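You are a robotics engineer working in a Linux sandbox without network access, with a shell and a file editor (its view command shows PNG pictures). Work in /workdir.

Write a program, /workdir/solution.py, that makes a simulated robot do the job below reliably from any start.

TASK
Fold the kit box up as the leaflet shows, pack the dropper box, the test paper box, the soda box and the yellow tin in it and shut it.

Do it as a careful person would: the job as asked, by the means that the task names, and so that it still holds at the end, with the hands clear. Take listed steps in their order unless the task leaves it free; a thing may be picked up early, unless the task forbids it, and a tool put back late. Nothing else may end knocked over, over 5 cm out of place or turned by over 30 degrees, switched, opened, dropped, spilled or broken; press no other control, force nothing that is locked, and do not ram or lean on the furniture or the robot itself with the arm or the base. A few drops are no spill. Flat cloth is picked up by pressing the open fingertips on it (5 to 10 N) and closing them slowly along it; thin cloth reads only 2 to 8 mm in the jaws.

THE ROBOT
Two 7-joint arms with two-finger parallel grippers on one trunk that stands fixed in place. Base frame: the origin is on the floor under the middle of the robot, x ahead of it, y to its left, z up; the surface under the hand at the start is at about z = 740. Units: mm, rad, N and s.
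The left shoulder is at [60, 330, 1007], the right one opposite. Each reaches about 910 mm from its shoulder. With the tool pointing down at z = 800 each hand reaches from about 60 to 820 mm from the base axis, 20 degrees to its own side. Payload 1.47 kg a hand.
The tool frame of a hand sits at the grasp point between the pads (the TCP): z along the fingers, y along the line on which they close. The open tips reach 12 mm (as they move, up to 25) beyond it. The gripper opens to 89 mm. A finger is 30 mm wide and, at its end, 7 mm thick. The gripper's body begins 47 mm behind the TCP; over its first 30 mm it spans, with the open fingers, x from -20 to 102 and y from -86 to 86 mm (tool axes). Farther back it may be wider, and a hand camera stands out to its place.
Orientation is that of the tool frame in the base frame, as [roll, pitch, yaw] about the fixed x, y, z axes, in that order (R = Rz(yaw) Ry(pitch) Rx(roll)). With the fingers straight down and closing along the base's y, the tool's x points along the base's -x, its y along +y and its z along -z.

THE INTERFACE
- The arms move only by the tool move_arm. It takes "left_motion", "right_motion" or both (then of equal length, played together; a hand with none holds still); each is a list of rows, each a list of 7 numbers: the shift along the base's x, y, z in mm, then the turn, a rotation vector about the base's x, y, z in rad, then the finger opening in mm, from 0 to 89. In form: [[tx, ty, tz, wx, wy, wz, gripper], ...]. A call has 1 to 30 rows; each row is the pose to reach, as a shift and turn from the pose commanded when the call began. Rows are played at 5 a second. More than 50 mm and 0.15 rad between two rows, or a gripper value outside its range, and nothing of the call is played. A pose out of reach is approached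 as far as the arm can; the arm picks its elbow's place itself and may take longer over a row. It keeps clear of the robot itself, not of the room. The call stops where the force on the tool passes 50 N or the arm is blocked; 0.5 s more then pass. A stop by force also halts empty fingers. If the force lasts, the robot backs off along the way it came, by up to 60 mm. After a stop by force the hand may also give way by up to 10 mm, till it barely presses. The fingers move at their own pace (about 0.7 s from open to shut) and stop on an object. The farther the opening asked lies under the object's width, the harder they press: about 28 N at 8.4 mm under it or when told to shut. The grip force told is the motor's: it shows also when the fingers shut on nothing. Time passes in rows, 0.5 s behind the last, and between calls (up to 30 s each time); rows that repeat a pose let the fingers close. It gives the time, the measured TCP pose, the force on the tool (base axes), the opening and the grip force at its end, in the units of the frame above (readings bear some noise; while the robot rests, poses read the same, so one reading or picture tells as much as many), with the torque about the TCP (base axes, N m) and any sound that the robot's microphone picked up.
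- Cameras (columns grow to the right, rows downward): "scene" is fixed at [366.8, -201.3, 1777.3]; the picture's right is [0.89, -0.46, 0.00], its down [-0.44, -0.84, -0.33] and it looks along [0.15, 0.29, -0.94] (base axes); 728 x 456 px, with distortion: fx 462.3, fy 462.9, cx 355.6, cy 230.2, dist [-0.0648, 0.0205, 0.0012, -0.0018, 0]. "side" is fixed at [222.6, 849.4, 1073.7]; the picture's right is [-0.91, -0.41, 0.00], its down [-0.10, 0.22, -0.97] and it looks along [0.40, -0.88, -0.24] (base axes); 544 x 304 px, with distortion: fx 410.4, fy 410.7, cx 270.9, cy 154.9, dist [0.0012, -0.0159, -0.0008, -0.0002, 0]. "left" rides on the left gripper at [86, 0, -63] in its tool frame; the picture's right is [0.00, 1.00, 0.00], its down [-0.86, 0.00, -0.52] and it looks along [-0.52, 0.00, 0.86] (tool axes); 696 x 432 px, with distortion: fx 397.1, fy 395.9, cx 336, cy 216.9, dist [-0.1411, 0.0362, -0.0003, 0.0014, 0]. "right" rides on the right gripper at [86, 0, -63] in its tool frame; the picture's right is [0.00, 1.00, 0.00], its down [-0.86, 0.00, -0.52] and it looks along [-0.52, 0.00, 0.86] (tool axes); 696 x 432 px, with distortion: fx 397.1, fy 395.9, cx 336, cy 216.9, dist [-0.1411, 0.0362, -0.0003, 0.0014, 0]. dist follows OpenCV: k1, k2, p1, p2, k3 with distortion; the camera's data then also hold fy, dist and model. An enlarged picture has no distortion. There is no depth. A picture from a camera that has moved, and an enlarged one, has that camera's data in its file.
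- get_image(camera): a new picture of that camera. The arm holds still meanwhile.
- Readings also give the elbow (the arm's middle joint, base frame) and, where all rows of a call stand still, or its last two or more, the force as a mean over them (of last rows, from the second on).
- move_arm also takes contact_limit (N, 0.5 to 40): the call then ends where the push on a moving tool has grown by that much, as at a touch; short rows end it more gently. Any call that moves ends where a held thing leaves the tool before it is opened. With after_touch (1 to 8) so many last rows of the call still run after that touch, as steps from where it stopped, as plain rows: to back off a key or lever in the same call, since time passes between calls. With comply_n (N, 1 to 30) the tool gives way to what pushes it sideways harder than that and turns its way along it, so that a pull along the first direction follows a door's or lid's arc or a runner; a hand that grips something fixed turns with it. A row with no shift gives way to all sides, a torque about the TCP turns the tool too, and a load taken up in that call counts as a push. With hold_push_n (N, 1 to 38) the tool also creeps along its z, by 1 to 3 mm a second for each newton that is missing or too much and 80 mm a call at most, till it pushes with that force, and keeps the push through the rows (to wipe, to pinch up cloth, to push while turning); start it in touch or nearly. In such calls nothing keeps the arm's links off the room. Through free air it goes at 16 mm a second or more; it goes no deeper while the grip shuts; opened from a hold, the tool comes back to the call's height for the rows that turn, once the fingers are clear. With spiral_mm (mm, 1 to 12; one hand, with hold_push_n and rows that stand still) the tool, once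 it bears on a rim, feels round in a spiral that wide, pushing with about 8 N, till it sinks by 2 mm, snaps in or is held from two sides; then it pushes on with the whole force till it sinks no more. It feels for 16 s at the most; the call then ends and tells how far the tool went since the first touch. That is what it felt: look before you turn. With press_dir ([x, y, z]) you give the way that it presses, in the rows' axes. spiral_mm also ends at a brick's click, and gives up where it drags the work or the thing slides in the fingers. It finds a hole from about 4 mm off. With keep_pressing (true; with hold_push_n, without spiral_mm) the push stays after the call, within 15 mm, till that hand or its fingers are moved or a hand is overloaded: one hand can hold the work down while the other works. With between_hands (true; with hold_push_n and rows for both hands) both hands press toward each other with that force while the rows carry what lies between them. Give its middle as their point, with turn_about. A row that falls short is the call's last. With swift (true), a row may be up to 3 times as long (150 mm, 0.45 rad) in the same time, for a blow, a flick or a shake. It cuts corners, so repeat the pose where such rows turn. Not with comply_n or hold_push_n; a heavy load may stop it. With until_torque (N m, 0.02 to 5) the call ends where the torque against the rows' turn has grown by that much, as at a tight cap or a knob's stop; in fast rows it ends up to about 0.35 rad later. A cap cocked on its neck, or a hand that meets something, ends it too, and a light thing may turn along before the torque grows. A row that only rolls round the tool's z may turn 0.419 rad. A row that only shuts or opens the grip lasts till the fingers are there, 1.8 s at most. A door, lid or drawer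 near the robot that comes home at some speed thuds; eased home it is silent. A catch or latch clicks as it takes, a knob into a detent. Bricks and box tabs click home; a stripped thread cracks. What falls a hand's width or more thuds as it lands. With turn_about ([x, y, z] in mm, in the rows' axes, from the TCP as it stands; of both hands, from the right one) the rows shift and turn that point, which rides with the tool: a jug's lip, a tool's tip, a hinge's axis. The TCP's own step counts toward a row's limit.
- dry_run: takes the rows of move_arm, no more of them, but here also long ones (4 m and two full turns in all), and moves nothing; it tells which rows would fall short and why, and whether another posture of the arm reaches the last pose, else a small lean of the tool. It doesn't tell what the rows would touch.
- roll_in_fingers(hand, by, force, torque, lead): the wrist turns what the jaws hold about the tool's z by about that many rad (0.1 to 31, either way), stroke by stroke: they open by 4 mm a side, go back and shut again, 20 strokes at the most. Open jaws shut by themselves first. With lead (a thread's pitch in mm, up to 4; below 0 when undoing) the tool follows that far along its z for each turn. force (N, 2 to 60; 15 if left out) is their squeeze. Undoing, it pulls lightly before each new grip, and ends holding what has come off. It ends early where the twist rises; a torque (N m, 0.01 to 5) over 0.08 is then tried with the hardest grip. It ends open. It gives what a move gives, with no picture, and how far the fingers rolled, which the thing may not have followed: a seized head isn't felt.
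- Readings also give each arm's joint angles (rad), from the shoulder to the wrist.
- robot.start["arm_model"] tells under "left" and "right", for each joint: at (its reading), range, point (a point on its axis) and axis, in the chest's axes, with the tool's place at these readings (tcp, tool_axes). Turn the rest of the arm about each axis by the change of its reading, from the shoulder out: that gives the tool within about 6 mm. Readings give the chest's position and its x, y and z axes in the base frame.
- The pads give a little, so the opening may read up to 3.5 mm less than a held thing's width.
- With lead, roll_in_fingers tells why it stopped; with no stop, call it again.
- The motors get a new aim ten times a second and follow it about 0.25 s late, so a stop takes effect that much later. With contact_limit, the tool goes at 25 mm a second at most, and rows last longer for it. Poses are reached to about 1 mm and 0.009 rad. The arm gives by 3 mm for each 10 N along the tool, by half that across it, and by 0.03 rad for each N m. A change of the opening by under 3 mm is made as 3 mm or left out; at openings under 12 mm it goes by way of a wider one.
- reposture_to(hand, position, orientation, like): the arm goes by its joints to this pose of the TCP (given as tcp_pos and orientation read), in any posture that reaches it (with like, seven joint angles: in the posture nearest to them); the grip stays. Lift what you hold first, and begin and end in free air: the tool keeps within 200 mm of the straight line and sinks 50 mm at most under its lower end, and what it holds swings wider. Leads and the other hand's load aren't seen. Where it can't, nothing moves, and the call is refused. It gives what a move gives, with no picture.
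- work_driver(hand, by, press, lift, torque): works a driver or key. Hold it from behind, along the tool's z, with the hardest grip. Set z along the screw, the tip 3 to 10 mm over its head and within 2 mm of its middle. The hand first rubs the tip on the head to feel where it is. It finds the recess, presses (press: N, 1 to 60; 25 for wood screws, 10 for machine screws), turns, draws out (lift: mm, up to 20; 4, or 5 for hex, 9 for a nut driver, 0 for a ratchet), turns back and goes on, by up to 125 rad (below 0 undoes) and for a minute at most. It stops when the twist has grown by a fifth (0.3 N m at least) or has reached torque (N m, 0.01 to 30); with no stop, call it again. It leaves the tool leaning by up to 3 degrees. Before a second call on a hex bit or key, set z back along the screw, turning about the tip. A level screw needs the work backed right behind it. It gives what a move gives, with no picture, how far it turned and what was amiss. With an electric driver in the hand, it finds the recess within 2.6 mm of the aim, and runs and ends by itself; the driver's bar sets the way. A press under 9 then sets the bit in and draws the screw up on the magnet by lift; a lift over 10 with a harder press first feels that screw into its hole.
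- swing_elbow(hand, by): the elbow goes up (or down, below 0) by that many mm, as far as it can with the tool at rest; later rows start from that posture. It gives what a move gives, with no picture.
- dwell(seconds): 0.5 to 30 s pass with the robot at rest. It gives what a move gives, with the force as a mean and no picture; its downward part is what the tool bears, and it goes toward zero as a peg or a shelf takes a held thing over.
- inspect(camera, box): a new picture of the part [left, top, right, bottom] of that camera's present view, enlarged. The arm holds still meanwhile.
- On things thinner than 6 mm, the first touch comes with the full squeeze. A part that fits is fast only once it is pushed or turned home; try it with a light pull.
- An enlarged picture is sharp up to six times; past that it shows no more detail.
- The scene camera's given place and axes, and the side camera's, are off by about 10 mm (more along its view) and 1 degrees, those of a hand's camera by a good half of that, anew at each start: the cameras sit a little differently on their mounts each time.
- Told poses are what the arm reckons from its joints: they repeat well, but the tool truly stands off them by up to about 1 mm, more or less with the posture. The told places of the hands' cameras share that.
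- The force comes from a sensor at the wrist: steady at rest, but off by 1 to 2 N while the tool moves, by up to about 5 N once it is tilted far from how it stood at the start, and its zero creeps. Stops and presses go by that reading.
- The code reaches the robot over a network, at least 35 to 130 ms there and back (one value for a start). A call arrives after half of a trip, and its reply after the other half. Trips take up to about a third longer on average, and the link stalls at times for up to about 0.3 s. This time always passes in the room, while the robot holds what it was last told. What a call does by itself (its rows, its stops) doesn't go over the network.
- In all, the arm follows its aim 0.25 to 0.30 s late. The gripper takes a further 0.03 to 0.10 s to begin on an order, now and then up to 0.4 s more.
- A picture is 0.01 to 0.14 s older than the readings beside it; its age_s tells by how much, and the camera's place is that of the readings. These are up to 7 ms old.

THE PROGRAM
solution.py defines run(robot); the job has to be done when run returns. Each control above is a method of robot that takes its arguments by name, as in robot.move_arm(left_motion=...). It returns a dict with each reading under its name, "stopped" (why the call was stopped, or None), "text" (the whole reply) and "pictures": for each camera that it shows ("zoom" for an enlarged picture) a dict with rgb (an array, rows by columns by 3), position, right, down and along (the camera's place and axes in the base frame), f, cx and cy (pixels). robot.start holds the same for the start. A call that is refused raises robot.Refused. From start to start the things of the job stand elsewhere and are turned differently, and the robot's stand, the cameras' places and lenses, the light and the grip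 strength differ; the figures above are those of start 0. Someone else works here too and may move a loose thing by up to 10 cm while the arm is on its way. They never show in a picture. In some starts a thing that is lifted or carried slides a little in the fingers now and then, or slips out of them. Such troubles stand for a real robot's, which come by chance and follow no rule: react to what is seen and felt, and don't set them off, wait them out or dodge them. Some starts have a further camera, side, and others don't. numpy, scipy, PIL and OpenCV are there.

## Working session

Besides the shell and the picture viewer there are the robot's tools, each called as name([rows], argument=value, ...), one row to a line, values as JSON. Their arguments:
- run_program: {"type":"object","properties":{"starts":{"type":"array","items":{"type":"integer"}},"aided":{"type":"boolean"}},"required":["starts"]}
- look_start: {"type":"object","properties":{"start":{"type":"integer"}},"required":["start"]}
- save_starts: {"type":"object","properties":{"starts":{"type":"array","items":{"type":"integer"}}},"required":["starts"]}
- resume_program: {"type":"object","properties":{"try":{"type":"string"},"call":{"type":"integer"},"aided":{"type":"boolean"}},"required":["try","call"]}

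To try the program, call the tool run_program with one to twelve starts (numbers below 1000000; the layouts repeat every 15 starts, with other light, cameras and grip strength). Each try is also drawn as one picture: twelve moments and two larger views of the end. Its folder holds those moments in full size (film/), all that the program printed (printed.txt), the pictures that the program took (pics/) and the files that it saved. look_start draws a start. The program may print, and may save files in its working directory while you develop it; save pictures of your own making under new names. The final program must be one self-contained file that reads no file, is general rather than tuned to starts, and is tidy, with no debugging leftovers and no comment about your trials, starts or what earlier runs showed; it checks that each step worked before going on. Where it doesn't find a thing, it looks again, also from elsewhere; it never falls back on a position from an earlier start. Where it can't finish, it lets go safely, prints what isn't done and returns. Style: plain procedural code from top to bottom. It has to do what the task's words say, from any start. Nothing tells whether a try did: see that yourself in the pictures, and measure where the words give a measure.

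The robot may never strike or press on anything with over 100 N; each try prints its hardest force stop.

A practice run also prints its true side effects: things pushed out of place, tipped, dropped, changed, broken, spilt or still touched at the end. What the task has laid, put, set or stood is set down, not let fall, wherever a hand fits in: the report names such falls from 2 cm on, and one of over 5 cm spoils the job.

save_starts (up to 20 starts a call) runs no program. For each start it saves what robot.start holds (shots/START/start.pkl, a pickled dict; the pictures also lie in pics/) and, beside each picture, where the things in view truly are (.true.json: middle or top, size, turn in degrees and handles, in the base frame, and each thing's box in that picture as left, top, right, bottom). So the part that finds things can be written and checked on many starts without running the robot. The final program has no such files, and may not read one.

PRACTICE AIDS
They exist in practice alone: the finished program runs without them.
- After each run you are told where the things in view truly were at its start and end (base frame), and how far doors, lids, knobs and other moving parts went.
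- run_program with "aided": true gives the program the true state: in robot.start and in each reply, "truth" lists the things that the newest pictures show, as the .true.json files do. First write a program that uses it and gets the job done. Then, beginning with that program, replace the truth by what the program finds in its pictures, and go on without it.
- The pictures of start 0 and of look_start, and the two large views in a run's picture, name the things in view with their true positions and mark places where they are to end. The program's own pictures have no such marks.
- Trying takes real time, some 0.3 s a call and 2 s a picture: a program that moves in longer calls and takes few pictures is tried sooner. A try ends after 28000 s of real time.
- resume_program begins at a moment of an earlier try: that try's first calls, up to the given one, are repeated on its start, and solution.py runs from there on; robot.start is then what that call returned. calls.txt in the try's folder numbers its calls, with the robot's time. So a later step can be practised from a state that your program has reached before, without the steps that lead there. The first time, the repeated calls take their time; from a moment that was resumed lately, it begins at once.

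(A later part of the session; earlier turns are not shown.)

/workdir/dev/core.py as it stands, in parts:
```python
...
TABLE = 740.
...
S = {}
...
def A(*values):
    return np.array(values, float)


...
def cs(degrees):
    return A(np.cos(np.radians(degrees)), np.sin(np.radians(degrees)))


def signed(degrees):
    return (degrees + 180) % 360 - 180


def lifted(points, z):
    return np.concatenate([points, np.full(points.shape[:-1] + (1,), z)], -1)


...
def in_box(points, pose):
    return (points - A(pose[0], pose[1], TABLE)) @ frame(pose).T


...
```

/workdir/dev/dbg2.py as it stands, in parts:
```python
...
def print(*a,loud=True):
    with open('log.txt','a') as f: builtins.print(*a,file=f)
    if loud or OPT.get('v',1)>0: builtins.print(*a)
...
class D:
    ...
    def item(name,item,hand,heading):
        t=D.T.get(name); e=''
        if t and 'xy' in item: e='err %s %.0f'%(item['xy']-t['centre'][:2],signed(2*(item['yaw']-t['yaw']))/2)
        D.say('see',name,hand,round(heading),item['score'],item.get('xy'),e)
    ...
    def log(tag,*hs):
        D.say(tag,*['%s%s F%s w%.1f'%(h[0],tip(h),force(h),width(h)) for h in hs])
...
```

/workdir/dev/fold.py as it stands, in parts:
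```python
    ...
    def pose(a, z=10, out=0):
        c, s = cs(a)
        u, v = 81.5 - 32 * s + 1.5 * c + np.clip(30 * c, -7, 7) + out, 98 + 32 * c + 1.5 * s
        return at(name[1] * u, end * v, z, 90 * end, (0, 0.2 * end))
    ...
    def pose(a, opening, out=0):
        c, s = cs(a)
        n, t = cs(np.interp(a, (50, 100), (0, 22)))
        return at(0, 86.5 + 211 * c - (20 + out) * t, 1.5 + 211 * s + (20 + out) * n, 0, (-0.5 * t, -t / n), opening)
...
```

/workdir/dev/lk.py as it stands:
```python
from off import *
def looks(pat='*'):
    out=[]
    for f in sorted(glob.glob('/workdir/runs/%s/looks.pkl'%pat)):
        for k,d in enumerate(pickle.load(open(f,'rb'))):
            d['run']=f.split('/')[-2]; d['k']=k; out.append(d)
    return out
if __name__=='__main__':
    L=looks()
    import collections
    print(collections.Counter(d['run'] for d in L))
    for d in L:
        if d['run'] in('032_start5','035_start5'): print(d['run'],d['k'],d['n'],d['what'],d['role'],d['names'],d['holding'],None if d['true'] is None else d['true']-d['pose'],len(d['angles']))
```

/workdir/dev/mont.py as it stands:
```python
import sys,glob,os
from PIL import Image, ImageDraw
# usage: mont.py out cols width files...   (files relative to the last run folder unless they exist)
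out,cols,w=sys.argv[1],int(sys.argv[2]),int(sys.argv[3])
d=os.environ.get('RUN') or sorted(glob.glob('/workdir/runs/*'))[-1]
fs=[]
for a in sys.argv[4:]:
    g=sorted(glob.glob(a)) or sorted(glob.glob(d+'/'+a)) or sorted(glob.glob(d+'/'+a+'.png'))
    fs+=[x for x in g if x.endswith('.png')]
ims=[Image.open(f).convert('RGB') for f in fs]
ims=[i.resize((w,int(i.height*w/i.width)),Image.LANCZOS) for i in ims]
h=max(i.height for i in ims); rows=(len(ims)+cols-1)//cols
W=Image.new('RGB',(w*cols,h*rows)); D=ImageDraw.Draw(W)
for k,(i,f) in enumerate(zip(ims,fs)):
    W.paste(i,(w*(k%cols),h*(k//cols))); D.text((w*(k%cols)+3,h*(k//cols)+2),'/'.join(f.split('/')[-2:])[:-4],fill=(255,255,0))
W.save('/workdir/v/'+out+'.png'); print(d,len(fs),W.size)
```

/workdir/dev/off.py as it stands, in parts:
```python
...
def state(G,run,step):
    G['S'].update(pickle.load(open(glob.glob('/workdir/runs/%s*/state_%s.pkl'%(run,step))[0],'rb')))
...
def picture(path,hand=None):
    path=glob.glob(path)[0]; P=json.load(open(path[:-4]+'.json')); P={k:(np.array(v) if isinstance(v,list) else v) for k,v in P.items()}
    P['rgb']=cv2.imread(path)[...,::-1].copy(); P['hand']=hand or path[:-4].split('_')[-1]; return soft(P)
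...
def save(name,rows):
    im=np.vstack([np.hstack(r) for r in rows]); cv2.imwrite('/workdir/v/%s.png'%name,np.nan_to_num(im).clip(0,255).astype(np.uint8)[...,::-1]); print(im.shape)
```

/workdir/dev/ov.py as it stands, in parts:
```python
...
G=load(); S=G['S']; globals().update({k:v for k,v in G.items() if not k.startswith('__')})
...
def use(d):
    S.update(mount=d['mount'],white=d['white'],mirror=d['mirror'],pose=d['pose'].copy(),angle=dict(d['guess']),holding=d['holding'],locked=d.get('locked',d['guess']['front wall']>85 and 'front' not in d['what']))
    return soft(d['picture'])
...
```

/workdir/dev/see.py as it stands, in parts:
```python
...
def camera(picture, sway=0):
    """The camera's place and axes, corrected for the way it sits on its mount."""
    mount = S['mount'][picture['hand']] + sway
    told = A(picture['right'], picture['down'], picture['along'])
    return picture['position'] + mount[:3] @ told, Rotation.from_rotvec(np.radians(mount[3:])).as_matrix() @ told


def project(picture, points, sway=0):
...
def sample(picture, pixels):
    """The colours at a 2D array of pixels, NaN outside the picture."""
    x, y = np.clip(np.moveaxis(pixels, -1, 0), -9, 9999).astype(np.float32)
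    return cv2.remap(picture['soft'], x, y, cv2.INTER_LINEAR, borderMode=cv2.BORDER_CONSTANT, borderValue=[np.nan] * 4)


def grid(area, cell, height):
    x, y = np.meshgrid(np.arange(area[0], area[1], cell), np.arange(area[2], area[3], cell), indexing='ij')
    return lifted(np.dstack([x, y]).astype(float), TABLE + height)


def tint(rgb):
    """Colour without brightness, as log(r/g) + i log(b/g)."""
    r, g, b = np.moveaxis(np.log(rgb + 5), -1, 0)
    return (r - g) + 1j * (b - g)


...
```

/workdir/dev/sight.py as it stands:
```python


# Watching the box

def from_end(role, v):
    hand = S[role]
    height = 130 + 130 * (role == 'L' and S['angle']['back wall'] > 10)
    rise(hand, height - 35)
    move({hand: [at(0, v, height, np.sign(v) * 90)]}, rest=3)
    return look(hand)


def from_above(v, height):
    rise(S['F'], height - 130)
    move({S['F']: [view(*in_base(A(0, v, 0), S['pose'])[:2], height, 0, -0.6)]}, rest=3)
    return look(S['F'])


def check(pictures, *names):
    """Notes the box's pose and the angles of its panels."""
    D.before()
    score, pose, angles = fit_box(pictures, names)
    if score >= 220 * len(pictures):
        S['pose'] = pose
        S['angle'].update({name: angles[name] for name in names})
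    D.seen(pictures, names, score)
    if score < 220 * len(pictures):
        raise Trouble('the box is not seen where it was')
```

```bash
cd /workdir; grep -v SHORT runs/040_start4/log.txt | sed -n '/== 15/,$p' | cut -c1-200; grep -h 'lift ' runs/040_start*/log.txt | cut -c1-140 | awk 'NR%1==0' | head -60
```

```text
== 15 #382 t=740 packing the dropper box
   #388 [573.1  98.6 180.4] sc585 3s | err [ 5.3  9.6 -0.2] back wa=39
   #388 MISREAD [ 5.3  9.6 -0.2]
   see dropper box right 140 0.93 [ 648.4 -389.1] err [0.4 0.9] -1
   grip dropper box 29.7 6.0 [-0.  0.]
   put dropper box True [-25.4  34.8   8.7] 6.0 29.7
   #410 [568.1  97.  181. ] sc698 2s | err [-0.1  8.   0.4] 
   #410 MISREAD [-0.1  8.   0.4]
   see dropper box top 0 0.97 [542.5  54.3] err [0.5 0.3] 0
== 16 #410 t=796 packing the yellow tin
   #414 [568.5  88.4 180.6] sc674 2s | err [ 0.3 -0.6  0. ] 
   see dropper box top 0 0.97 [542.6  53.9] err [ 0.6 -0.1] 0
   see yellow tin left 0 0.9 [744.9 283.9] err [ 0.9 -0.1] 24
   grip yellow tin 45.5 5.0 [0. 0.]
   put yellow tin False [44.3 36.2  4.5] 5.0 45.1
   #432 [568.2  88.4 180.5] sc666 2s | err [ 0.  -0.6 -0.1] 
   see dropper box top 0 0.98 [543.   54.2] err [1.  0.2] 0
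   see yellow tin left 0 0.58 [602.3  57.7] err [-7.7  4.7] 26
   see yellow tin left 0 0.9 [606.6  52.9] err [-3.4 -0.1] 26
== 17 #438 t=844 packing the test paper box
   #442 [568.5  88.4 180.6] sc650 3s | err [ 0.3 -0.6  0. ] 
   see dropper box top 0 0.97 [543.  54.] err [ 1. -0.] 0
   see test paper box left 72 0.87 [812.9 216.3] err [1.9 5.3] 1
   grip test paper box 37.2 9.89 [-0.2  0. ]
   put test paper box True [-34.1 -20.7  15.1] 9.89 37.2
   #460 [568.8  87.8 180.8] sc701 2s | err [ 0.2 -0.8  0.5] 
   see dropper box top 0 0.97 [543.6  53.7] err [ 0.6 -0.3] 0
   see test paper box top 0 0.92 [529.7 110.4] err [0.7 0.4] -1
== 18 #460 t=878 packing the soda box
   #464 [568.8  87.8 180.8] sc708 2s | err [ 0.2 -0.8  0.5] 
   see dropper box top 0 0.97 [543.5  53.7] err [ 0.5 -0.3] 0
   see test paper box top 0 0.92 [529.7 110.5] err [0.7 0.5] -1
   see soda box right 318 0.94 [786.4 -46.3] err [0.4 0.7] -2
   grip soda box 40.0 13.25 [-0.3 -0.1]
   put soda box True [ 33.5 -22.3  18.8] 13.25 40.0
   #485 [569.1  88.1 180.9] sc699 2s | err [ 0.3 -0.5  0.4] 
   see dropper box top 0 0.98 [543.6  53.9] err [ 0.6 -0.1] 0
   see test paper box top 0 0.93 [529.7 110.8] err [0.7 0.8] -1
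   see soda box top 0 0.97 [603.5 108.4] err [0.5 0.4] -1
== 19 #485 t=924 shutting the lid
   #491 [569.1  88.4 180.2] sc1094 17s back wa=81 lid=96 | err [ 0.5 -0.2 -0.2] 
The kit box is folded, packed and shut.
   #495 end [568.6  88.6 180.3] 
   lift 0.7 [44.5  0.8] [41.3 11.5] [35.3 23.4] [25.4 35.6] [ 9.8 -2.   3.8]
   lift -3.5 [45.7 -5.4] [44.4  5.1] [39.3 15.2] [29.3 28.9] [-8.9 -1.9  2.5]
   lift 0.7 [47.3  0.7] [46.1 13.1] [42.1 25.7] [33.4 38.4] [-1.  -8.6  3.1]
   lift 1.2 [37.   1.1] [34.2 10. ] [14.4 14.2] [-16.9   5.3] [ 0.6  0.9 -0.3]
   lift 1.4 [37.   1.5] [34.7 10.5] [30.  20.7] [21.2 31. ] [10.3  1.9  3.5]
   lift -3.6 [37.3 -5.7] [36.3  2.7] [31.6 11.3] [23.3 21.8] [-10.3   3.9   2.7]
   lift 1.1 [37.7  1. ] [36.7  9.7] [32.4 20.3] [23.7 30.6] [-1.3 10.1  5.6]
   lift 1.0 [43.6  1. ] [39.8 11.8] [11.3 14.1] [-20.9   7.4] [-0.2  0.3  0.1]
   lift 0.8 [44.2  1.5] [41.2 12.3] [35.  24.4] [24.8 36.5] [ 9.1 -1.6  4.5]
   lift -3.5 [45.6 -5.9] [44.1  4.6] [39.1 15.9] [28.6 28.9] [-8.8 -1.7  2.7]
   lift 0.6 [46.9  0.7] [45.7 12.7] [41.8 24.7] [32.5 38.4] [-1.5 -7.4  3.4]
   lift 0.8 [35.6  1.1] [32.3  9.7] [16.6 14.6] [-15.3   4.8] [-0.6 -0.4  0.3]
   lift 0.3 [35.5  0.5] [33.2  9.5] [27.6 19.3] [18.5 29.6] [8.7 1.5 4.1]
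   lift -2.6 [37.8 -4.3] [37.4  3.7] [32.8 12.2] [24.6 23.8] [-9.8  1.3  2. ]
   lift 0.5 [38.1  0.1] [37.1  9.1] [32.6 19.7] [24.  30.2] [-3.1  9.9  6.5]
   lift 1.0 [44.6  1. ] [40.2 12.2] [16.  16.6] [-17.1   8.2] [-0.3  0.2 -0.3]
   lift 0.9 [44.3  1.4] [41.  12.2] [35.2 24.1] [25.1 36.2] [ 9.8 -2.4  4.6]
   lift -2.4 [45.9 -4.5] [44.2  5.8] [39.2 16.8] [29.6 29.7] [-8.8 -2.6  2.3]
   lift 0.5 [46.6  0.4] [45.3 12.5] [41.3 25.8] [33.  38.1] [-1.1 -8.6  3.1]
   lift 1.7 [37.5  1.6] [34.3 10.3] [18.5 16.2] [-11.5   6.7] [ 0.2 -0.1 -0.6]
   lift 1.6 [37.8  1.9] [35.2 11.3] [23.7 17.6] [-5.5  9.2] [ 0.4 -0.3  0. ]
   lift -3.0 [37.2 -5. ] [36.3  3.1] [31.8 11.2] [23.  22.4] [-10.1   2.6   2.4]
   lift 1.3 [37.8  1. ] [36.4  9.9] [31.8 21. ] [22.7 31.6] [-1.8  9.2  6.1]
   lift 0.9 [45.2  0.6] [41.9 11.4] [16.9 16.4] [-16.    8.4] [0.1 0.3 0. ]
   lift 0.7 [45.4  1. ] [42.1 12. ] [36.4 23.6] [26.3 36.1] [10.1 -2.1  4.3]
   lift -4.0 [45.2 -6.5] [43.6  4.5] [38.7 15.6] [28.5 28.3] [-8.1 -2.7  1.5]
   lift 0.9 [48.   0.8] [46.4 13. ] [42.6 25.4] [33.9 38.3] [-0.4 -8.5  3. ]
   lift 1.0 [36.8  1.1] [33.9  9.8] [13.7 13.7] [-17.7   4. ] [-0.4 -0.  -0.2]
   lift 1.0 [37.6  1.8] [35.1 10.7] [22.6 16.5] [-8.1  7.4] [-0.3 -0.6  0.2]
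   lift -4.1 [36.6 -6.5] [35.8  1.9] [31.1 10.3] [22.7 21.1] [-10.3   1.5   2.8]
   lift 1.2 [36.3  0.5] [35.  10.4] [30.6 20.5] [22.  30.8] [-2.   8.9  5.7]
   lift 0.6 [44.4  1. ] [41.4 11.6] [35.5 24. ] [25.4 36.1] [10.  -1.9  4.6]
   lift -2.7 [45.2 -4.5] [44.2  5.5] [38.9 15.8] [29.2 29.7] [-9.3 -2.8  3. ]
   lift 0.7 [47.7  0.4] [46.5 12.7] [42.4 24.5] [33.7 38.5] [-0.3 -7.6  3. ]
   lift 0.0 [36.3  0.7] [33.4  9.3] [28.1 19.7] [19.4 29.8] [9.8 1.8 4.4]
   lift -2.9 [38.4 -5.4] [37.7  3.3] [33.3 11.5] [24.9 22.4] [-10.4   2.7   2.4]
   lift 0.5 [37.4 -0. ] [35.9  9.1] [31.6 19.5] [22.9 29.9] [-3.1  9.3  6.3]
   lift 0.4 [44.7  0.4] [41.4 11.2] [36. 23.] [25.3 36.1] [ 9.7 -2.1  4. ]
   lift -3.1 [45.4 -4.6] [44.   5.3] [39.5 15.4] [29.6 29.3] [-9.8 -2.8  3.2]
   lift 0.4 [47.2  0.3] [46.  12.6] [42.2 24.6] [33.5 38.1] [-1.6 -9.1  3. ]
   lift 1.1 [37.3  0.5] [34.9  9.4] [29.9 19.5] [21.2 30. ] [9.8 2.3 3.7]
   lift -3.8 [37.6 -6. ] [36.2  1.5] [32.3 10.3] [23.7 21.7] [-9.5  3.1  2.4]
   lift 0.8 [37.7  0.3] [36.5  9.3] [31.9 19.9] [22.5 31.2] [-1.   8.9  5.2]
   lift 0.6 [44.6  0.3] [40.7 11.7] [14.9 15.5] [-16.5   9. ] [ 0.4 -0.  -0.4]
   lift 0.8 [44.5  0.4] [41.3 11.6] [35.4 23.1] [25.5 35.4] [10.5 -2.4  4.2]
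   lift -3.6 [46.2 -5.6] [44.7  5.5] [40.  15.5] [30.1 28.9] [-8.  -2.3  1.5]
   lift 0.6 [47.   0.6] [46.  13.2] [42.2 25.3] [33.3 38.1] [-0.4 -8.4  2.5]
   lift 0.8 [36.6  0.6] [33.9  9.5] [20.1 15.3] [-8.6  7.7] [-0.1 -0.1  0.7]
   lift 0.7 [37.5  0. ] [34.8 10. ] [29.8 20. ] [20.8 29.8] [8.9 1.5 5.2]
   lift -2.9 [37.1 -4.3] [35.4  4.5] [31.6 12.5] [23.5 23.2] [-9.9  2.5  2.7]
   lift 0.6 [37.2  0.3] [36.  10.1] [31.7 20. ] [22.8 30.4] [-2.6  8.9  6.8]
   lift 1.7 [44.7  1.7] [41.4 12.6] [35.6 24.5] [25.3 36.5] [ 9.7 -1.3  4.2]
   lift -3.0 [45.1 -5. ] [43.7  5.6] [39.1 16.7] [29.1 29.8] [-8.9 -2.   3. ]
   lift 1.1 [47.4  0.6] [46.1 13.1] [42.3 25.8] [33.2 38.1] [-1.3 -8.4  3.5]
   lift 0.5 [36.   0.5] [33.7  9.5] [29.  19.3] [19.5 30.4] [9.3 1.8 3.5]
   lift -4.6 [36.3 -6.9] [35.4  0.6] [31.4  8.4] [22.4 20.7] [-10.3   2.1   2.6]
   lift 0.5 [36.9  0.3] [35.7  9.1] [31.9 19.4] [22.1 31. ] [-3.1  9.2  5.6]
```

```bash
cd /workdir; for s in 1 2 3 4 7 9 12 13; do echo "--- $s"; grep -v SHORT runs/040_start$s/log.txt | sed -n '/== 19/,$p' | cut -c1-170; done; grep -h -A5 -E 'lift .* \[ *-[0-9.]+ +[0-9.]+\] \[' runs/040_start*/log.txt | grep -v SHORT | cut -c1-150 | head -70
```

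```text
--- 1
== 19 #483 t=950 shutting the lid
   #489 [516.8 -77.6   0.7] sc1299 18s back wa=89 lid=88 | err [ 0.4  0.6 -0.2] 
   #489 MISREAD [ 0.4  0.6 -0.2] back wa=89/39 lid=88/-99
   #493 [516.4 -78.2   0.9] sc42 2s | err [-0.  -0.1  0. ] 
shutting the lid: the box is not seen where it was
   #502 [516.8 -79.1   0.7] sc1246 18s back wa=94 lid=84 | err [ 0.4 -1.  -0.1] 
   #502 MISREAD [ 0.4 -1.  -0.1] back wa=94/-99 lid=84/-0
   #506 [516.4 -78.1   0.9] sc36 2s | err [0. 0. 0.] 
shutting the lid: the box is not seen where it was
   #515 [516.7 -79.    0.6] sc1219 17s back wa=94 lid=84 | err [ 0.3 -0.9 -0.2] 
   #515 MISREAD [ 0.3 -0.9 -0.2] back wa=94/-99 lid=84/-0
   #519 [516.4 -78.1   0.9] sc35 2s | err [0. 0. 0.] 
shutting the lid: the box is not seen where it was
   #528 [516.8 -79.3   0.7] sc1193 18s back wa=94 lid=84 | err [ 0.4 -1.2 -0.2] 
   #528 MISREAD [ 0.4 -1.2 -0.2] back wa=94/-99 lid=84/-0
   #532 [516.4 -78.1   0.9] sc32 2s | err [0. 0. 0.] 
shutting the lid: the box is not seen where it was
Not done: shutting the lid did not work.
   #541 end [516.4 -78.1   0.9] 
--- 2
== 19 #486 t=950 shutting the lid
   #492 [468.   22.3 181.3] sc973 17s back wa=92 lid=88 | err [ 1.2 -1.9 -0.2] 
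   #492 MISREAD [ 1.2 -1.9 -0.2] back wa=92/40 lid=88/-99
   #496 [466.8  24.2 181.4] sc89 1s | err [0.  0.1 0. ] 
shutting the lid: the box is not seen where it was
   #505 [466.1  23.  181.4] sc1127 17s back wa=82 lid=96 | err [-0.7 -1.1 -0. ] 
   #505 MISREAD [-0.7 -1.1 -0. ] back wa=82/-99 lid=96/-0
   #509 [466.8  24.1 181.4] sc80 2s | err [0. 0. 0.] 
shutting the lid: the box is not seen where it was
   #518 [466.2  23.5 181.4] sc1085 17s back wa=82 lid=96 | err [-0.6 -0.6  0. ] 
   #518 MISREAD [-0.6 -0.6  0. ] back wa=82/-99 lid=96/-0
   #522 [466.8  24.1 181.4] sc87 3s | err [0. 0. 0.] 
shutting the lid: the box is not seen where it was
   #531 [466.2  23.5 181.4] sc1080 18s back wa=82 lid=96 | err [-0.6 -0.6  0. ] 
   #531 MISREAD [-0.6 -0.6  0. ] back wa=82/-99 lid=96/-0
   #535 [466.8  24.1 181.4] sc83 2s | err [0. 0. 0.] 
shutting the lid: the box is not seen where it was
Not done: shutting the lid did not work.
   #544 end [467.   24.3 181.5] 
--- 3
--- 4
== 19 #485 t=924 shutting the lid
   #491 [569.1  88.4 180.2] sc1094 17s back wa=81 lid=96 | err [ 0.5 -0.2 -0.2] 
The kit box is folded, packed and shut.
   #495 end [568.6  88.6 180.3] 
--- 7
== 19 #577 t=1027 shutting the lid
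   #583 [465.   53.2 180.9] sc1010 17s back wa=81 lid=96 | err [-0.  -1.2 -0.3] 
   #583 MISREAD [-0.  -1.2 -0.3] back wa=81/36 lid=96/-99
   #587 [465.   54.4 181.2] sc151 1s | err [0.1 0.  0.1] lid=-1
shutting the lid: the box is not seen where it was
   #596 [464.7  53.1 180.9] sc1001 20s back wa=80 lid=96 | err [-0.2 -1.3 -0.2] 
   #596 MISREAD [-0.2 -1.3 -0.2] back wa=80/-99 lid=96/-1
   #600 [464.9  54.4 181.1] sc101 2s | err [0. 0. 0.] 
shutting the lid: the box is not seen where it was
   #609 [464.6  53.2 181. ] sc960 16s back wa=80 lid=96 | err [-0.3 -1.2 -0.2] 
   #609 MISREAD [-0.3 -1.2 -0.2] back wa=80/-99 lid=96/-1
   #613 [464.9  54.4 181.1] sc101 2s | err [0. 0. 0.] 
shutting the lid: the box is not seen where it was
   #622 [464.6  53.2 180.8] sc989 16s back wa=80 lid=96 | err [-0.3 -1.2 -0.3] 
   #622 MISREAD [-0.3 -1.2 -0.3] back wa=80/-99 lid=96/-1
   #626 [464.9  54.4 181.1] sc102 4s | err [0. 0. 0.] 
shutting the lid: the box is not seen where it was
Not done: shutting the lid did not work.
   #635 end [465.   54.3 181.3] 
--- 9
== 19 #470 t=874 shutting the lid
   #476 [566.5 -88.1  -1. ] sc1363 16s back wa=89 lid=92 | err [ 2.1 -1.7  0.1] 
   #476 MISREAD [ 2.1 -1.7  0.1] back wa=89/37 lid=92/-99
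   #480 [564.4 -86.4  -1. ] sc24 2s | err [ 0. -0. -0.] 
shutting the lid: the box is not seen where it was
   #489 [564.5 -88.2  -0.7] sc1361 18s back wa=94 lid=84 | err [ 0.1 -1.8  0.3] 
   #489 MISREAD [ 0.1 -1.8  0.3] back wa=94/-99 lid=84/-1
   #493 [564.4 -86.4  -1. ] sc69 2s | err [0. 0. 0.] 
shutting the lid: the box is not seen where it was
   #502 [564.4 -85.8  -0.5] sc1310 17s back wa=90 lid=88 | err [0.  0.6 0.5] 
   #502 MISREAD [0.  0.6 0.5] back wa=90/-99 lid=88/-1
   #506 [564.4 -86.4  -1. ] sc71 2s | err [0. 0. 0.] 
shutting the lid: the box is not seen where it was
   #515 [564.7 -87.4  -0.6] sc1279 17s back wa=94 lid=84 | err [ 0.3 -1.   0.4] 
   #515 MISREAD [ 0.3 -1.   0.4] back wa=94/-99 lid=84/-1
   #519 [564.4 -86.4  -1. ] sc70 2s | err [0. 0. 0.] 
shutting the lid: the box is not seen where it was
Not done: shutting the lid did not work.
   #528 end [564.4 -86.4  -1. ] 
--- 12
== 19 #545 t=1069 shutting the lid
   #551 [574.9 -75.6   0.9] sc1388 17s back wa=90 lid=88 | err [-0.3 -0.   0. ] 
   #551 MISREAD [-0.3 -0.   0. ] back wa=90/40 lid=88/-99
   #555 [575.2 -75.6   0.9] sc32 2s | err [ 0.  0. -0.] 
shutting the lid: the box is not seen where it was
   #564 [574.6 -75.6   1.1] sc1398 19s back wa=90 lid=88 | err [-0.6  0.   0.2] 
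   #564 MISREAD [-0.6  0.   0.2] back wa=90/-99 lid=88/-0
   #568 [575.2 -75.6   0.9] sc33 4s | err [0. 0. 0.] 
shutting the lid: the box is not seen where it was
   #577 [574.6 -76.    0.9] sc1153 17s back wa=88 lid=88 | err [-0.6 -0.4  0. ] 
   #577 MISREAD [-0.6 -0.4  0. ] back wa=88/-99 lid=88/-0
   #581 [575.2 -75.6   0.9] sc33 3s | err [0. 0. 0.] 
shutting the lid: the box is not seen where it was
   #590 [574.9 -75.7   1. ] sc1398 24s back wa=89 lid=88 | err [-0.3 -0.1  0.1] 
   #590 MISREAD [-0.3 -0.1  0.1] back wa=89/-99 lid=88/-0
   #594 [575.2 -75.6   0.9] sc29 3s | err [0. 0. 0.] 
shutting the lid: the box is not seen where it was
Not done: shutting the lid did not work.
   #603 end [575.2 -75.6   0.9] 
--- 13
== 19 #503 t=968 shutting the lid
   #509 [514.8  75.6 181.2] sc1043 17s back wa=84 lid=93 | err [ 0.  -1.2 -0.1] 
   #509 MISREAD [ 0.  -1.2 -0.1] back wa=84/38 lid=93/-99
   #513 [514.8  76.8 181.3] sc122 2s | err [ 0.1 -0.1  0.1] 
shutting the lid: the box is not seen where it was
   #522 [514.6  75.5 181.3] sc1040 17s back wa=84 lid=93 | err [-0.1 -1.4  0. ] 
   #522 MISREAD [-0.1 -1.4  0. ] back wa=84/-99 lid=93/-1
   #526 [514.7  76.9 181.3] sc78 3s | err [0. 0. 0.] 
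shutting the lid: the box is not seen where it was
   #535 [514.7  75.9 181.3] sc1088 18s back wa=80 lid=97 | err [ 0. -1.  0.] 
   #535 MISREAD [ 0. -1.  0.] back wa=80/-99 lid=97/-1
   #539 [514.7  76.9 181.3] sc82 2s | err [0. 0. 0.] 
shutting the lid: the box is not seen where it was
   #548 [514.4  76.3 181.1] sc1116 21s back wa=81 lid=96 | err [-0.3 -0.6 -0.1] 
   #548 MISREAD [-0.3 -0.6 -0.1] back wa=81/-99 lid=96/-1
   #552 [514.7  76.9 181.3] sc73 2s | err [0. 0. 0.] 
shutting the lid: the box is not seen where it was
Not done: shutting the lid did not work.
   #561 end [515.   76.6 181.3] 
   lift 1.2 [37.   1.1] [34.2 10. ] [14.4 14.2] [-16.9   5.3] [ 0.6  0.9 -0.3]
   further l[ 19.1 245.4  10.3] F[ 0.4  0.7 -0.6] w52.5
   #280 lifted [516.7 -77.5   0.8] 
   over l[ 24.4 245.2  17.5] F[0.4 0.3 0. ] w52.5
   #289 [517.3 -77.5   1.1] sc527 3s wing+=1 | err [-0.1  0.1 -0.1] 
--
   lift 1.0 [43.6  1. ] [39.8 11.8] [11.3 14.1] [-20.9   7.4] [-0.2  0.3  0.1]
   further r[ 16.7 -34.6  13.9] F[0.2 0.6 0.4] w52.4
   #93 lifted [560.9 -74.4  -0.4] 
   over r[ 24.9 -35.3  28.1] F[-0.1  0.6  0.2] w52.4
   #102 [561.8 -74.7  -0.6] sc601 3s side+=0 | err [ 0.7 -0.3 -0.1] 
--
   lift 0.8 [35.6  1.1] [32.3  9.7] [16.6 14.6] [-15.3   4.8] [-0.6 -0.4  0.3]
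   further l[ 21.4 244.7  11. ] F[-0.3 -0.2  0.2] w52.1
   #341 lifted [574.6 -74.4   0.2] wing+=2
   over l[ 23.1 245.3  17.4] F[-0.4 -0.   0.3] w52.1
   #350 [575.3 -73.8   0.4] sc527 2s wing+=4 | err [-0.3 -0.  -0.1] 
--
   lift 1.0 [44.6  1. ] [40.2 12.2] [16.  16.6] [-17.1   8.2] [-0.3  0.2 -0.3]
   further l[ 22.3 -34.8  15.5] F[-0.1  0.1 -0.2] w52.5
   #72 lifted [507.6  77.4 181.8] 
   over l[ 26.  -35.7  28.3] F[-0.2  0.1 -0.1] w52.5
   #81 [508.2  76.5 182. ] sc447 2s side+=0 | err [ 0.4 -0.9  0.1] 
--
   lift 1.7 [37.5  1.6] [34.3 10.3] [18.5 16.2] [-11.5   6.7] [ 0.2 -0.1 -0.6]
   further r[ 25.5 245.3  12.7] F[ 0.2 -0.3 -0.7] w52.1
   #300 lifted [514.3  75.1 181.2] wing+=2
   over r[ 25.5 244.7  17.3] F[ 0.3 -0.5 -0.2] w52.1
   #309 [515.2  74.1 181.1] sc609 2s wing+=5 | err [ 0.5 -0.7  0. ] 
   lift 1.6 [37.8  1.9] [35.2 11.3] [23.7 17.6] [-5.5  9.2] [ 0.4 -0.3  0. ]
   further r[ 31.2 245.3  15.5] F[ 0.2 -0.6 -0.4] w52.1
   #321 lifted [516.4  74.8 180.1] wing+=6
   over r[ 25.2 244.8  17.7] F[ 1.2 -0.4  4.8] w52.1
   #330 [516.6  74.1 180. ] sc557 2s wing+=89 | err [-0.8 -0.5  0.3] wing+=89
--
   lift 0.9 [45.2  0.6] [41.9 11.4] [16.9 16.4] [-16.    8.4] [0.1 0.3 0. ]
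   further l[ 22.4 -35.5  15.1] F[ 0.2  0.6 -0.2] w52.0
   #54 lifted [462.1  26.7 181.3] 
   over l[ 27.  -34.8  28.7] F[ 0.2  0.4 -0.2] w52.0
   #63 [462.2  26.1 181.4] sc494 2s side+=0 | err [-0.4 -0.6 -0. ] 
--
   lift 1.0 [37.6  1.8] [35.1 10.7] [22.6 16.5] [-8.1  7.4] [-0.3 -0.6  0.2]
   further r[ 27.4 245.6  12.9] F[-0.1 -0.6  0.2] w52.0
   #303 lifted [468.6  22.6 180.3] wing+=6
   over r[ 24.8 244.6  16.6] F[ 0.8 -0.5  4.9] w52.4
   #312 [469.2  21.5 180.2] sc607 2s wing+=92 | err [-0.5 -1.1  0.1] wing+=92
--
   lift 0.8 [36.6  0.6] [33.9  9.5] [20.1 15.3] [-8.6  7.7] [-0.1 -0.1  0.7]
   further r[ 28.8 244.9  13.8] F[-0.1 -0.   0.7] w52.0
   #352 lifted [465.1  50.3 180.5] wing+=3
   over r[ 24.  245.1  17.5] F[-0.2  0.1  0.7] w52.0
   #361 [465.4  48.1 180.3] sc643 2s wing+=3 | err [-0.3 -1.7  0.1] 
```

```bash
cd /workdir; ls runs/040_start4/film | head -30; tail -12 runs/040_start4/printed.txt | cut -c1-400
python3 dev/mont.py out 2 700 $(ls runs/040_start4/film/* | tail -2)
```

```text
00_0s.png
01_97s.png
02_172s.png
03_328s.png
04_473s.png
05_489s.png
06_613s.png
07_691s.png
08_750s.png
09_836s.png
10_884s.png
11_954s.png
   #115 stopped: stopped in row 4 (left hand): the force on the tool passed its limit at 50 N (the readings l[  2.8 -35.4   9.2] F[ 0.2 -0.7  0.6] r[  2.3 268.8 129.7] F[ 0.3 -0.2  0.3]
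folding a back ear: stopped in row 4 (left hand): the force on the tool passed its limit at 50 N (the readings are from after the stop); the commanded pose is now the measured one
   #239 stopped: stopped in row 5 (left hand): the held thing left the tool; the commanded pose is now the  l[  1.3 -77.7  18. ] F[ 2.3  0.2 -0.5] r[ 1.  35.4  9.3] F[ 0.4  1.2 27.3]
   #388 MISREAD [ 5.3  9.6 -0.2]
   #410 MISREAD [-0.1  8.   0.4]
The kit box is folded, packed and shut.
/workdir/runs/040_start9 2 (1400, 437)
```

View /workdir/v/out.png

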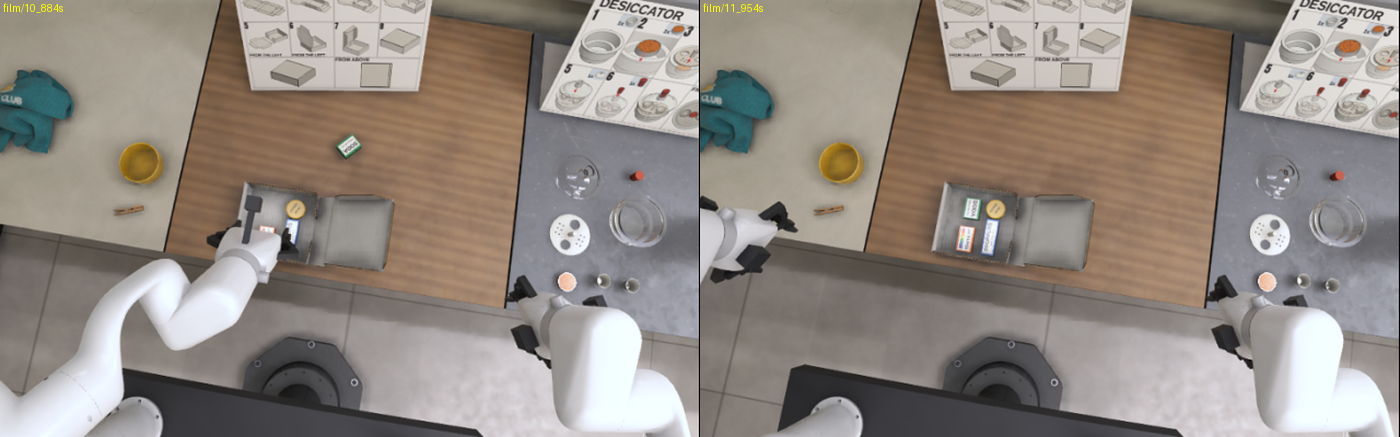

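```bash
cd /workdir/dev; cat ov.py | head -20; cat > t10.py <<'E'
from ov import *
L=[d for d in looks('040*') if 'soda' in d['what']]
last={d['run']:d for d in L}
ims=[]
for r,d in last.items():
    P=use(d); S['pose']=d['true']
    out=[]
    for n in G['ITEMS']:
        it=G['sighting'](P,n,G['around'](S['pose'],110),0.8); out.append('%.2f %s'%(it['score'],in_box(np.r_[it['xy'],0],S['pose'])[:2] if 'xy' in it else ''))
    print(r,out)
    g=G['grid'](G['around'](S['pose'],100),0.8,10); rgb=G['sample'](P,project(P,g)); col=np.nan_to_num(G['tint'](rgb)-S['white'][P['hand']])
    _,hue,tol,least=G['ITEMS']['yellow tin']; st=abs(col)*(abs(G['signed'](np.angle(col,deg=True)-hue))<tol)/least
    ims.append(np.vstack([rgb[:250,:250],np.dstack([st*100]*3)[:250,:250]]))
save('out',[ims])
E
python3 t10.py
```

```text
from lk import *
G=load(); S=G['S']; globals().update({k:v for k,v in G.items() if not k.startswith('__')})
def placed0(name,angles):
    parent,hinge,d,_=PANELS[name]
    if parent is None: return np.eye(3),np.zeros(3)
    R,t=placed0(parent,angles)
    turn=Rotation.from_rotvec(np.cross(d,(0,0,1))*np.radians(angles[name])).as_matrix()
    return R@turn,R@(hinge-turn@hinge)+t
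def use(d):
    S.update(mount=d['mount'],white=d['white'],mirror=d['mirror'],pose=d['pose'].copy(),angle=dict(d['guess']),holding=d['holding'],locked=d.get('locked',d['guess']['front wall']>85 and 'front' not in d['what']))
    return soft(d['picture'])
def overlay(P,pose,ang,k=2,gain=1):
    im=cv2.resize(np.clip(np.asarray(P['rgb'],float)*gain,0,255).astype(np.uint8),None,fx=k,fy=k,interpolation=cv2.INTER_CUBIC)
    for n in PANELS:
        R,t=placed0(n,ang)
        pts,_=rim(PANELS[n][3],5)
        for z,c in((0,(255,0,0)),(3,(0,255,0))):
            px=project(P,in_base(lifted(pts,z)@R.T+t,pose))
            for x,y in (px+0.5)*k-0.5:
                if 0<=x<im.shape[1] and 0<=y<im.shape[0]: cv2.circle(im,(int(round(x)),int(round(y))),1,c,-1) if k>1.5 else im.__setitem__((min(int(round(y)),im.shape[0]-1),min(int(round(x)),im.shape[1]-1)),c)
040_start1 ['0.98 [-24.2  36.5]', '0.97 [-31.  -20.4]', '0.98 [ 34.  -22.2]', '0.95 [45.8 38.2]']
040_start12 ['0.97 [-25.9  35.1]', '0.98 [-33.1 -21.4]', '0.98 [ 35.4 -22.7]', '0.94 [44.  37.5]']
040_start13 ['0.97 [-25.2  35.4]', '0.93 [-32.2 -20.8]', '0.98 [ 35.4 -19.7]', '0.95 [45.2 40.8]']
040_start2 ['0.98 [-24.1  38.3]', '0.98 [-31.5 -18.9]', '0.97 [ 36.4 -17.1]', '0.95 [45.3 43.1]']
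040_start4 ['0.98 [-25.5  34.3]', '0.97 [-38.9 -22.3]', '0.97 [ 34.8 -19.4]', '0.66 [48.2 35.6]']
040_start7 ['0.98 [-25.9  34.8]', '0.98 [-32.9 -21.7]', '0.97 [ 36.2 -20.5]', '0.95 [44.2 39.8]']
040_start9 ['0.98 [-25.1  35.8]', '0.98 [-32.7 -22.1]', '0.96 [ 35.3 -22.2]', '0.96 [45.4 37.4]']
(500, 1750, 3)
```

View /workdir/v/out.png

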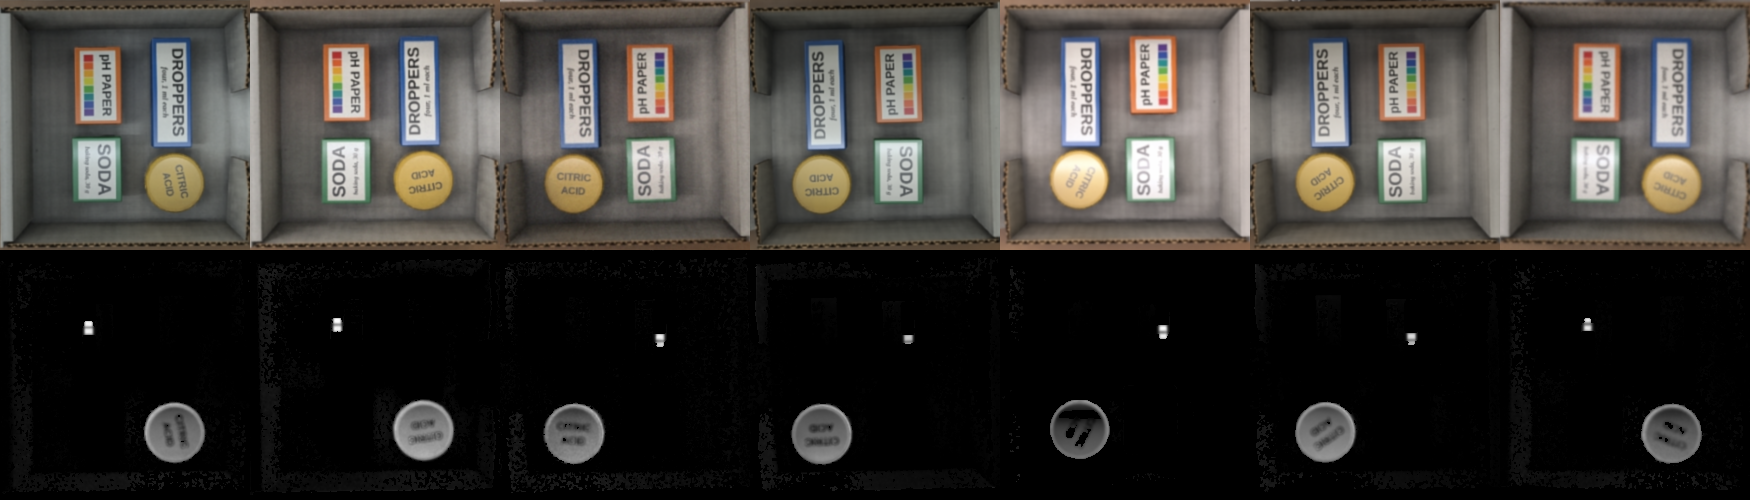

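```bash
cd /workdir/dev; mkdir -p bak040; cp core.py see.py blank.py model.py items.py plan.py pick.py sight.py fold.py shut.py dbg2.py bak040/
cat > items.py <<'E'


# The things to pack

# Size in mm; hue, its tolerance (degrees) and the least saturation in the plane of log(r/g) and log(b/g).
ITEMS = {'dropper box': ((85, 30, 20), 133, 32, 0.2), 'test paper box': ((60, 36, 19), -43, 22, 0.5),
         'soda box': ((50, 38, 20), -138, 34, 0.2), 'yellow tin': ((46, 46, 19), -80, 14, 0.4)}


def hull(points):
    return cv2.convexHull(np.float32(points))[:, 0]


def middle(outline):
    m = cv2.moments(outline)
    return A(m['m10'], m['m01']) / max(m['m00'], 1e-6)


def solid(size, yaw):
    """Points that span an item at the origin: a tin lying flat, a tin on its rim or a box."""
    tin = np.vstack([lifted(cs(np.arange(0, 360, 15)).T, z) for z in (-1, 1)])
    shape = tin if size[0] == size[1] else tin[:, [0, 2, 1]] if size[0] == size[2] else A(*product((-1, 1), repeat=3))
    c, s = cs(yaw)
    return (shape + (0, 0, 1)) * size / 2 @ A((c, s, 0), (-s, c, 0), (0, 0, 1))


def footprint(size, yaw):
    return hull(solid(size, yaw)[:, :2])


def fit_patch(name, patch, eye):
    """The pose of an item whose outline, as seen from the eye, fits a patch best, and how well it does."""
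    size = A(*ITEMS[name][0])
    doubt = 0.03 if name in S['fallen'] else 0.12
    best = {'score': 0}
    for way_up, size in enumerate([size, size[[0, 2, 1]], size[[1, 2, 0]]]):
        for yaw in range(0, 1 if size[0] == size[1] else 180, 2):
            points = solid(size, yaw)
            shape = hull(eye[:2] + (points[:, :2] + middle(patch) - eye[:2]) * (eye[2] - TABLE - 10) / (eye[2] - TABLE - points[:, 2:]))
            shift = middle(patch) - middle(shape)
            common = cv2.intersectConvexConvex(patch, np.float32(shape + shift))[0]
            score = common / (cv2.contourArea(patch) + cv2.contourArea(shape) - common) - doubt * (way_up > 0)
            if score > best['score']:
                best = dict(score=score, xy=middle(patch) + shift, yaw=yaw, size=size)
    return best


def best_of(items):
    return max(items + [{'score': 0}], key=lambda item: item['score'])


def sighting(picture, name, area, cell):
    """An item's likeliest pose. Glare pales its colour, so patches are also grown from their strong parts."""
    _, hue, tolerance, least = ITEMS[name]
    colour = np.nan_to_num(tint(sample(picture, project(picture, grid(area, cell, 10)))) - S['white'][picture['hand']])
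    strength = abs(colour) * (abs(signed(np.angle(colour, deg=True) - hue)) < tolerance) / least
    gap = np.ones((int(5 / cell),) * 2, np.uint8)
    found = []
    for thinnest, level in product([gap] * (name == 'yellow tin') + [gap[:2, :2]], (1, 0.65, 0.4, 1.5)):
        mask = cv2.morphologyEx(np.uint8(strength > level), cv2.MORPH_OPEN, thinnest)
        labels = cv2.connectedComponents(cv2.dilate(mask, gap))[1] * mask
        for k in np.flatnonzero(np.bincount(labels[strength > 1], minlength=1)[1:] * cell ** 2 > 80) + 1:
            patch = hull((np.argwhere(labels == k) - 0.5) * cell + (area[0], area[2]))
            if 600 < cv2.contourArea(patch) < 9000:
                found.append(fit_patch(name, patch, camera(picture)[0]))
        if best_of(found)['score'] > 0.92:
            break
    return best_of(found)
E
cat > t11.py <<'E'
from ov import *
S['fallen']=set()
state(G,'040_start3',16)
for f in ('447','466','469','472','493'):
    P=picture('/workdir/runs/040_start3/pics/%s_left.png'%f)
    for fallen in (set(),{'yellow tin'}):
        S['fallen']=fallen; t=time.time()
        print(f,fallen,G['sighting'](P,'yellow tin',G['AREA'],1.2),time.time()-t)
S['fallen']={'yellow tin'}
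for f in sorted(glob.glob('/workdir/runs/040_start3/pics/*_left.png'))[-200:]:
    n=int(f.split('/')[-1].split('_')[0])
    if 500<n<700: print(n,G['sighting'](picture(f),'yellow tin',G['around']((695,189),190),0.8))
E
python3 t11.py; sed -i "s/^L=/S['fallen']=set(); L=/" t10.py; python3 t10.py
```

```text
447 set() {'score': 0.8926306342369175, 'xy': array([631.8, 340.2]), 'yaw': 0, 'size': array([46., 46., 19.])} 2.0992789268493652
447 {'yellow tin'} {'score': 0.8926306342369175, 'xy': array([631.8, 340.2]), 'yaw': 0, 'size': array([46., 46., 19.])} 1.618403673171997
466 set() {'score': 0} 2.1451644897460938
466 {'yellow tin'} {'score': 0} 0.46929073333740234
469 set() {'score': 0} 0.5573046207427979
469 {'yellow tin'} {'score': 0} 0.5073986053466797
472 set() {'score': 0.7014141040016759, 'xy': array([696. , 189.9]), 'yaw': 76, 'size': array([46., 19., 46.])} 1.0652544498443604
472 {'yellow tin'} {'score': 0.7914141040016759, 'xy': array([696. , 189.9]), 'yaw': 76, 'size': array([46., 19., 46.])} 1.054394006729126
493 set() {'score': 0.7160386324570603, 'xy': array([695.7, 189.6]), 'yaw': 90, 'size': array([46., 19., 46.])} 1.0459251403808594
493 {'yellow tin'} {'score': 0.8060386324570603, 'xy': array([695.7, 189.6]), 'yaw': 90, 'size': array([46., 19., 46.])} 1.1037383079528809
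514 {'score': 0.8023512078706222, 'xy': array([696.7, 191.4]), 'yaw': 84, 'size': array([46., 19., 46.])}
536 {'score': 0.7689613725979462, 'xy': array([695. , 190.1]), 'yaw': 88, 'size': array([46., 19., 46.])}
560 {'score': 0.7996018223216941, 'xy': array([696.6, 190.7]), 'yaw': 86, 'size': array([46., 19., 46.])}
563 {'score': 0.7504763400018379, 'xy': array([694.6, 191.8]), 'yaw': 88, 'size': array([46., 19., 46.])}
566 {'score': 0.7649063522898164, 'xy': array([696.3, 189.6]), 'yaw': 88, 'size': array([46., 19., 46.])}
569 {'score': 0.804828774741656, 'xy': array([695.9, 189.2]), 'yaw': 74, 'size': array([46., 19., 46.])}
590 {'score': 0.8123916870386153, 'xy': array([695.3, 189.4]), 'yaw': 90, 'size': array([46., 19., 46.])}
612 {'score': 0.8079781039366656, 'xy': array([696.7, 191.2]), 'yaw': 88, 'size': array([46., 19., 46.])}
633 {'score': 0.7716157068267963, 'xy': array([695.2, 190.3]), 'yaw': 88, 'size': array([46., 19., 46.])}
657 {'score': 0.7892540827824552, 'xy': array([694.6, 191.2]), 'yaw': 84, 'size': array([46., 19., 46.])}
660 {'score': 0.7331301732172489, 'xy': array([694.3, 192. ]), 'yaw': 90, 'size': array([46., 19., 46.])}
673 {'score': 0.7374211054789109, 'xy': array([694.4, 192.2]), 'yaw': 90, 'size': array([46., 19., 46.])}
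676 {'score': 0.7630073994864766, 'xy': array([696.4, 189.3]), 'yaw': 88, 'size': array([46., 19., 46.])}
679 {'score': 0.7978877798782744, 'xy': array([695.8, 189.6]), 'yaw': 76, 'size': array([46., 19., 46.])}
040_start1 ['0.98 [-24.2  36.5]', '0.97 [-31.  -20.4]', '0.98 [ 34.  -22.2]', '0.95 [45.8 38.2]']
040_start12 ['0.97 [-25.9  35.1]', '0.98 [-33.1 -21.4]', '0.98 [ 35.4 -22.7]', '0.94 [44.  37.5]']
040_start13 ['0.97 [-25.2  35.4]', '0.93 [-32.2 -20.8]', '0.98 [ 35.4 -19.7]', '0.95 [45.2 40.8]']
040_start2 ['0.98 [-24.1  38.3]', '0.98 [-31.5 -18.9]', '0.97 [ 36.4 -17.1]', '0.95 [45.3 43.1]']
040_start4 ['0.98 [-25.5  34.3]', '0.97 [-38.9 -22.3]', '0.97 [ 34.8 -19.4]', '0.94 [42.2 35.8]']
040_start7 ['0.98 [-25.9  34.8]', '0.98 [-32.9 -21.7]', '0.97 [ 36.2 -20.5]', '0.95 [44.2 39.8]']
040_start9 ['0.98 [-25.1  35.8]', '0.98 [-32.7 -22.1]', '0.96 [ 35.3 -22.2]', '0.96 [45.4 37.4]']
(500, 1750, 3)
```

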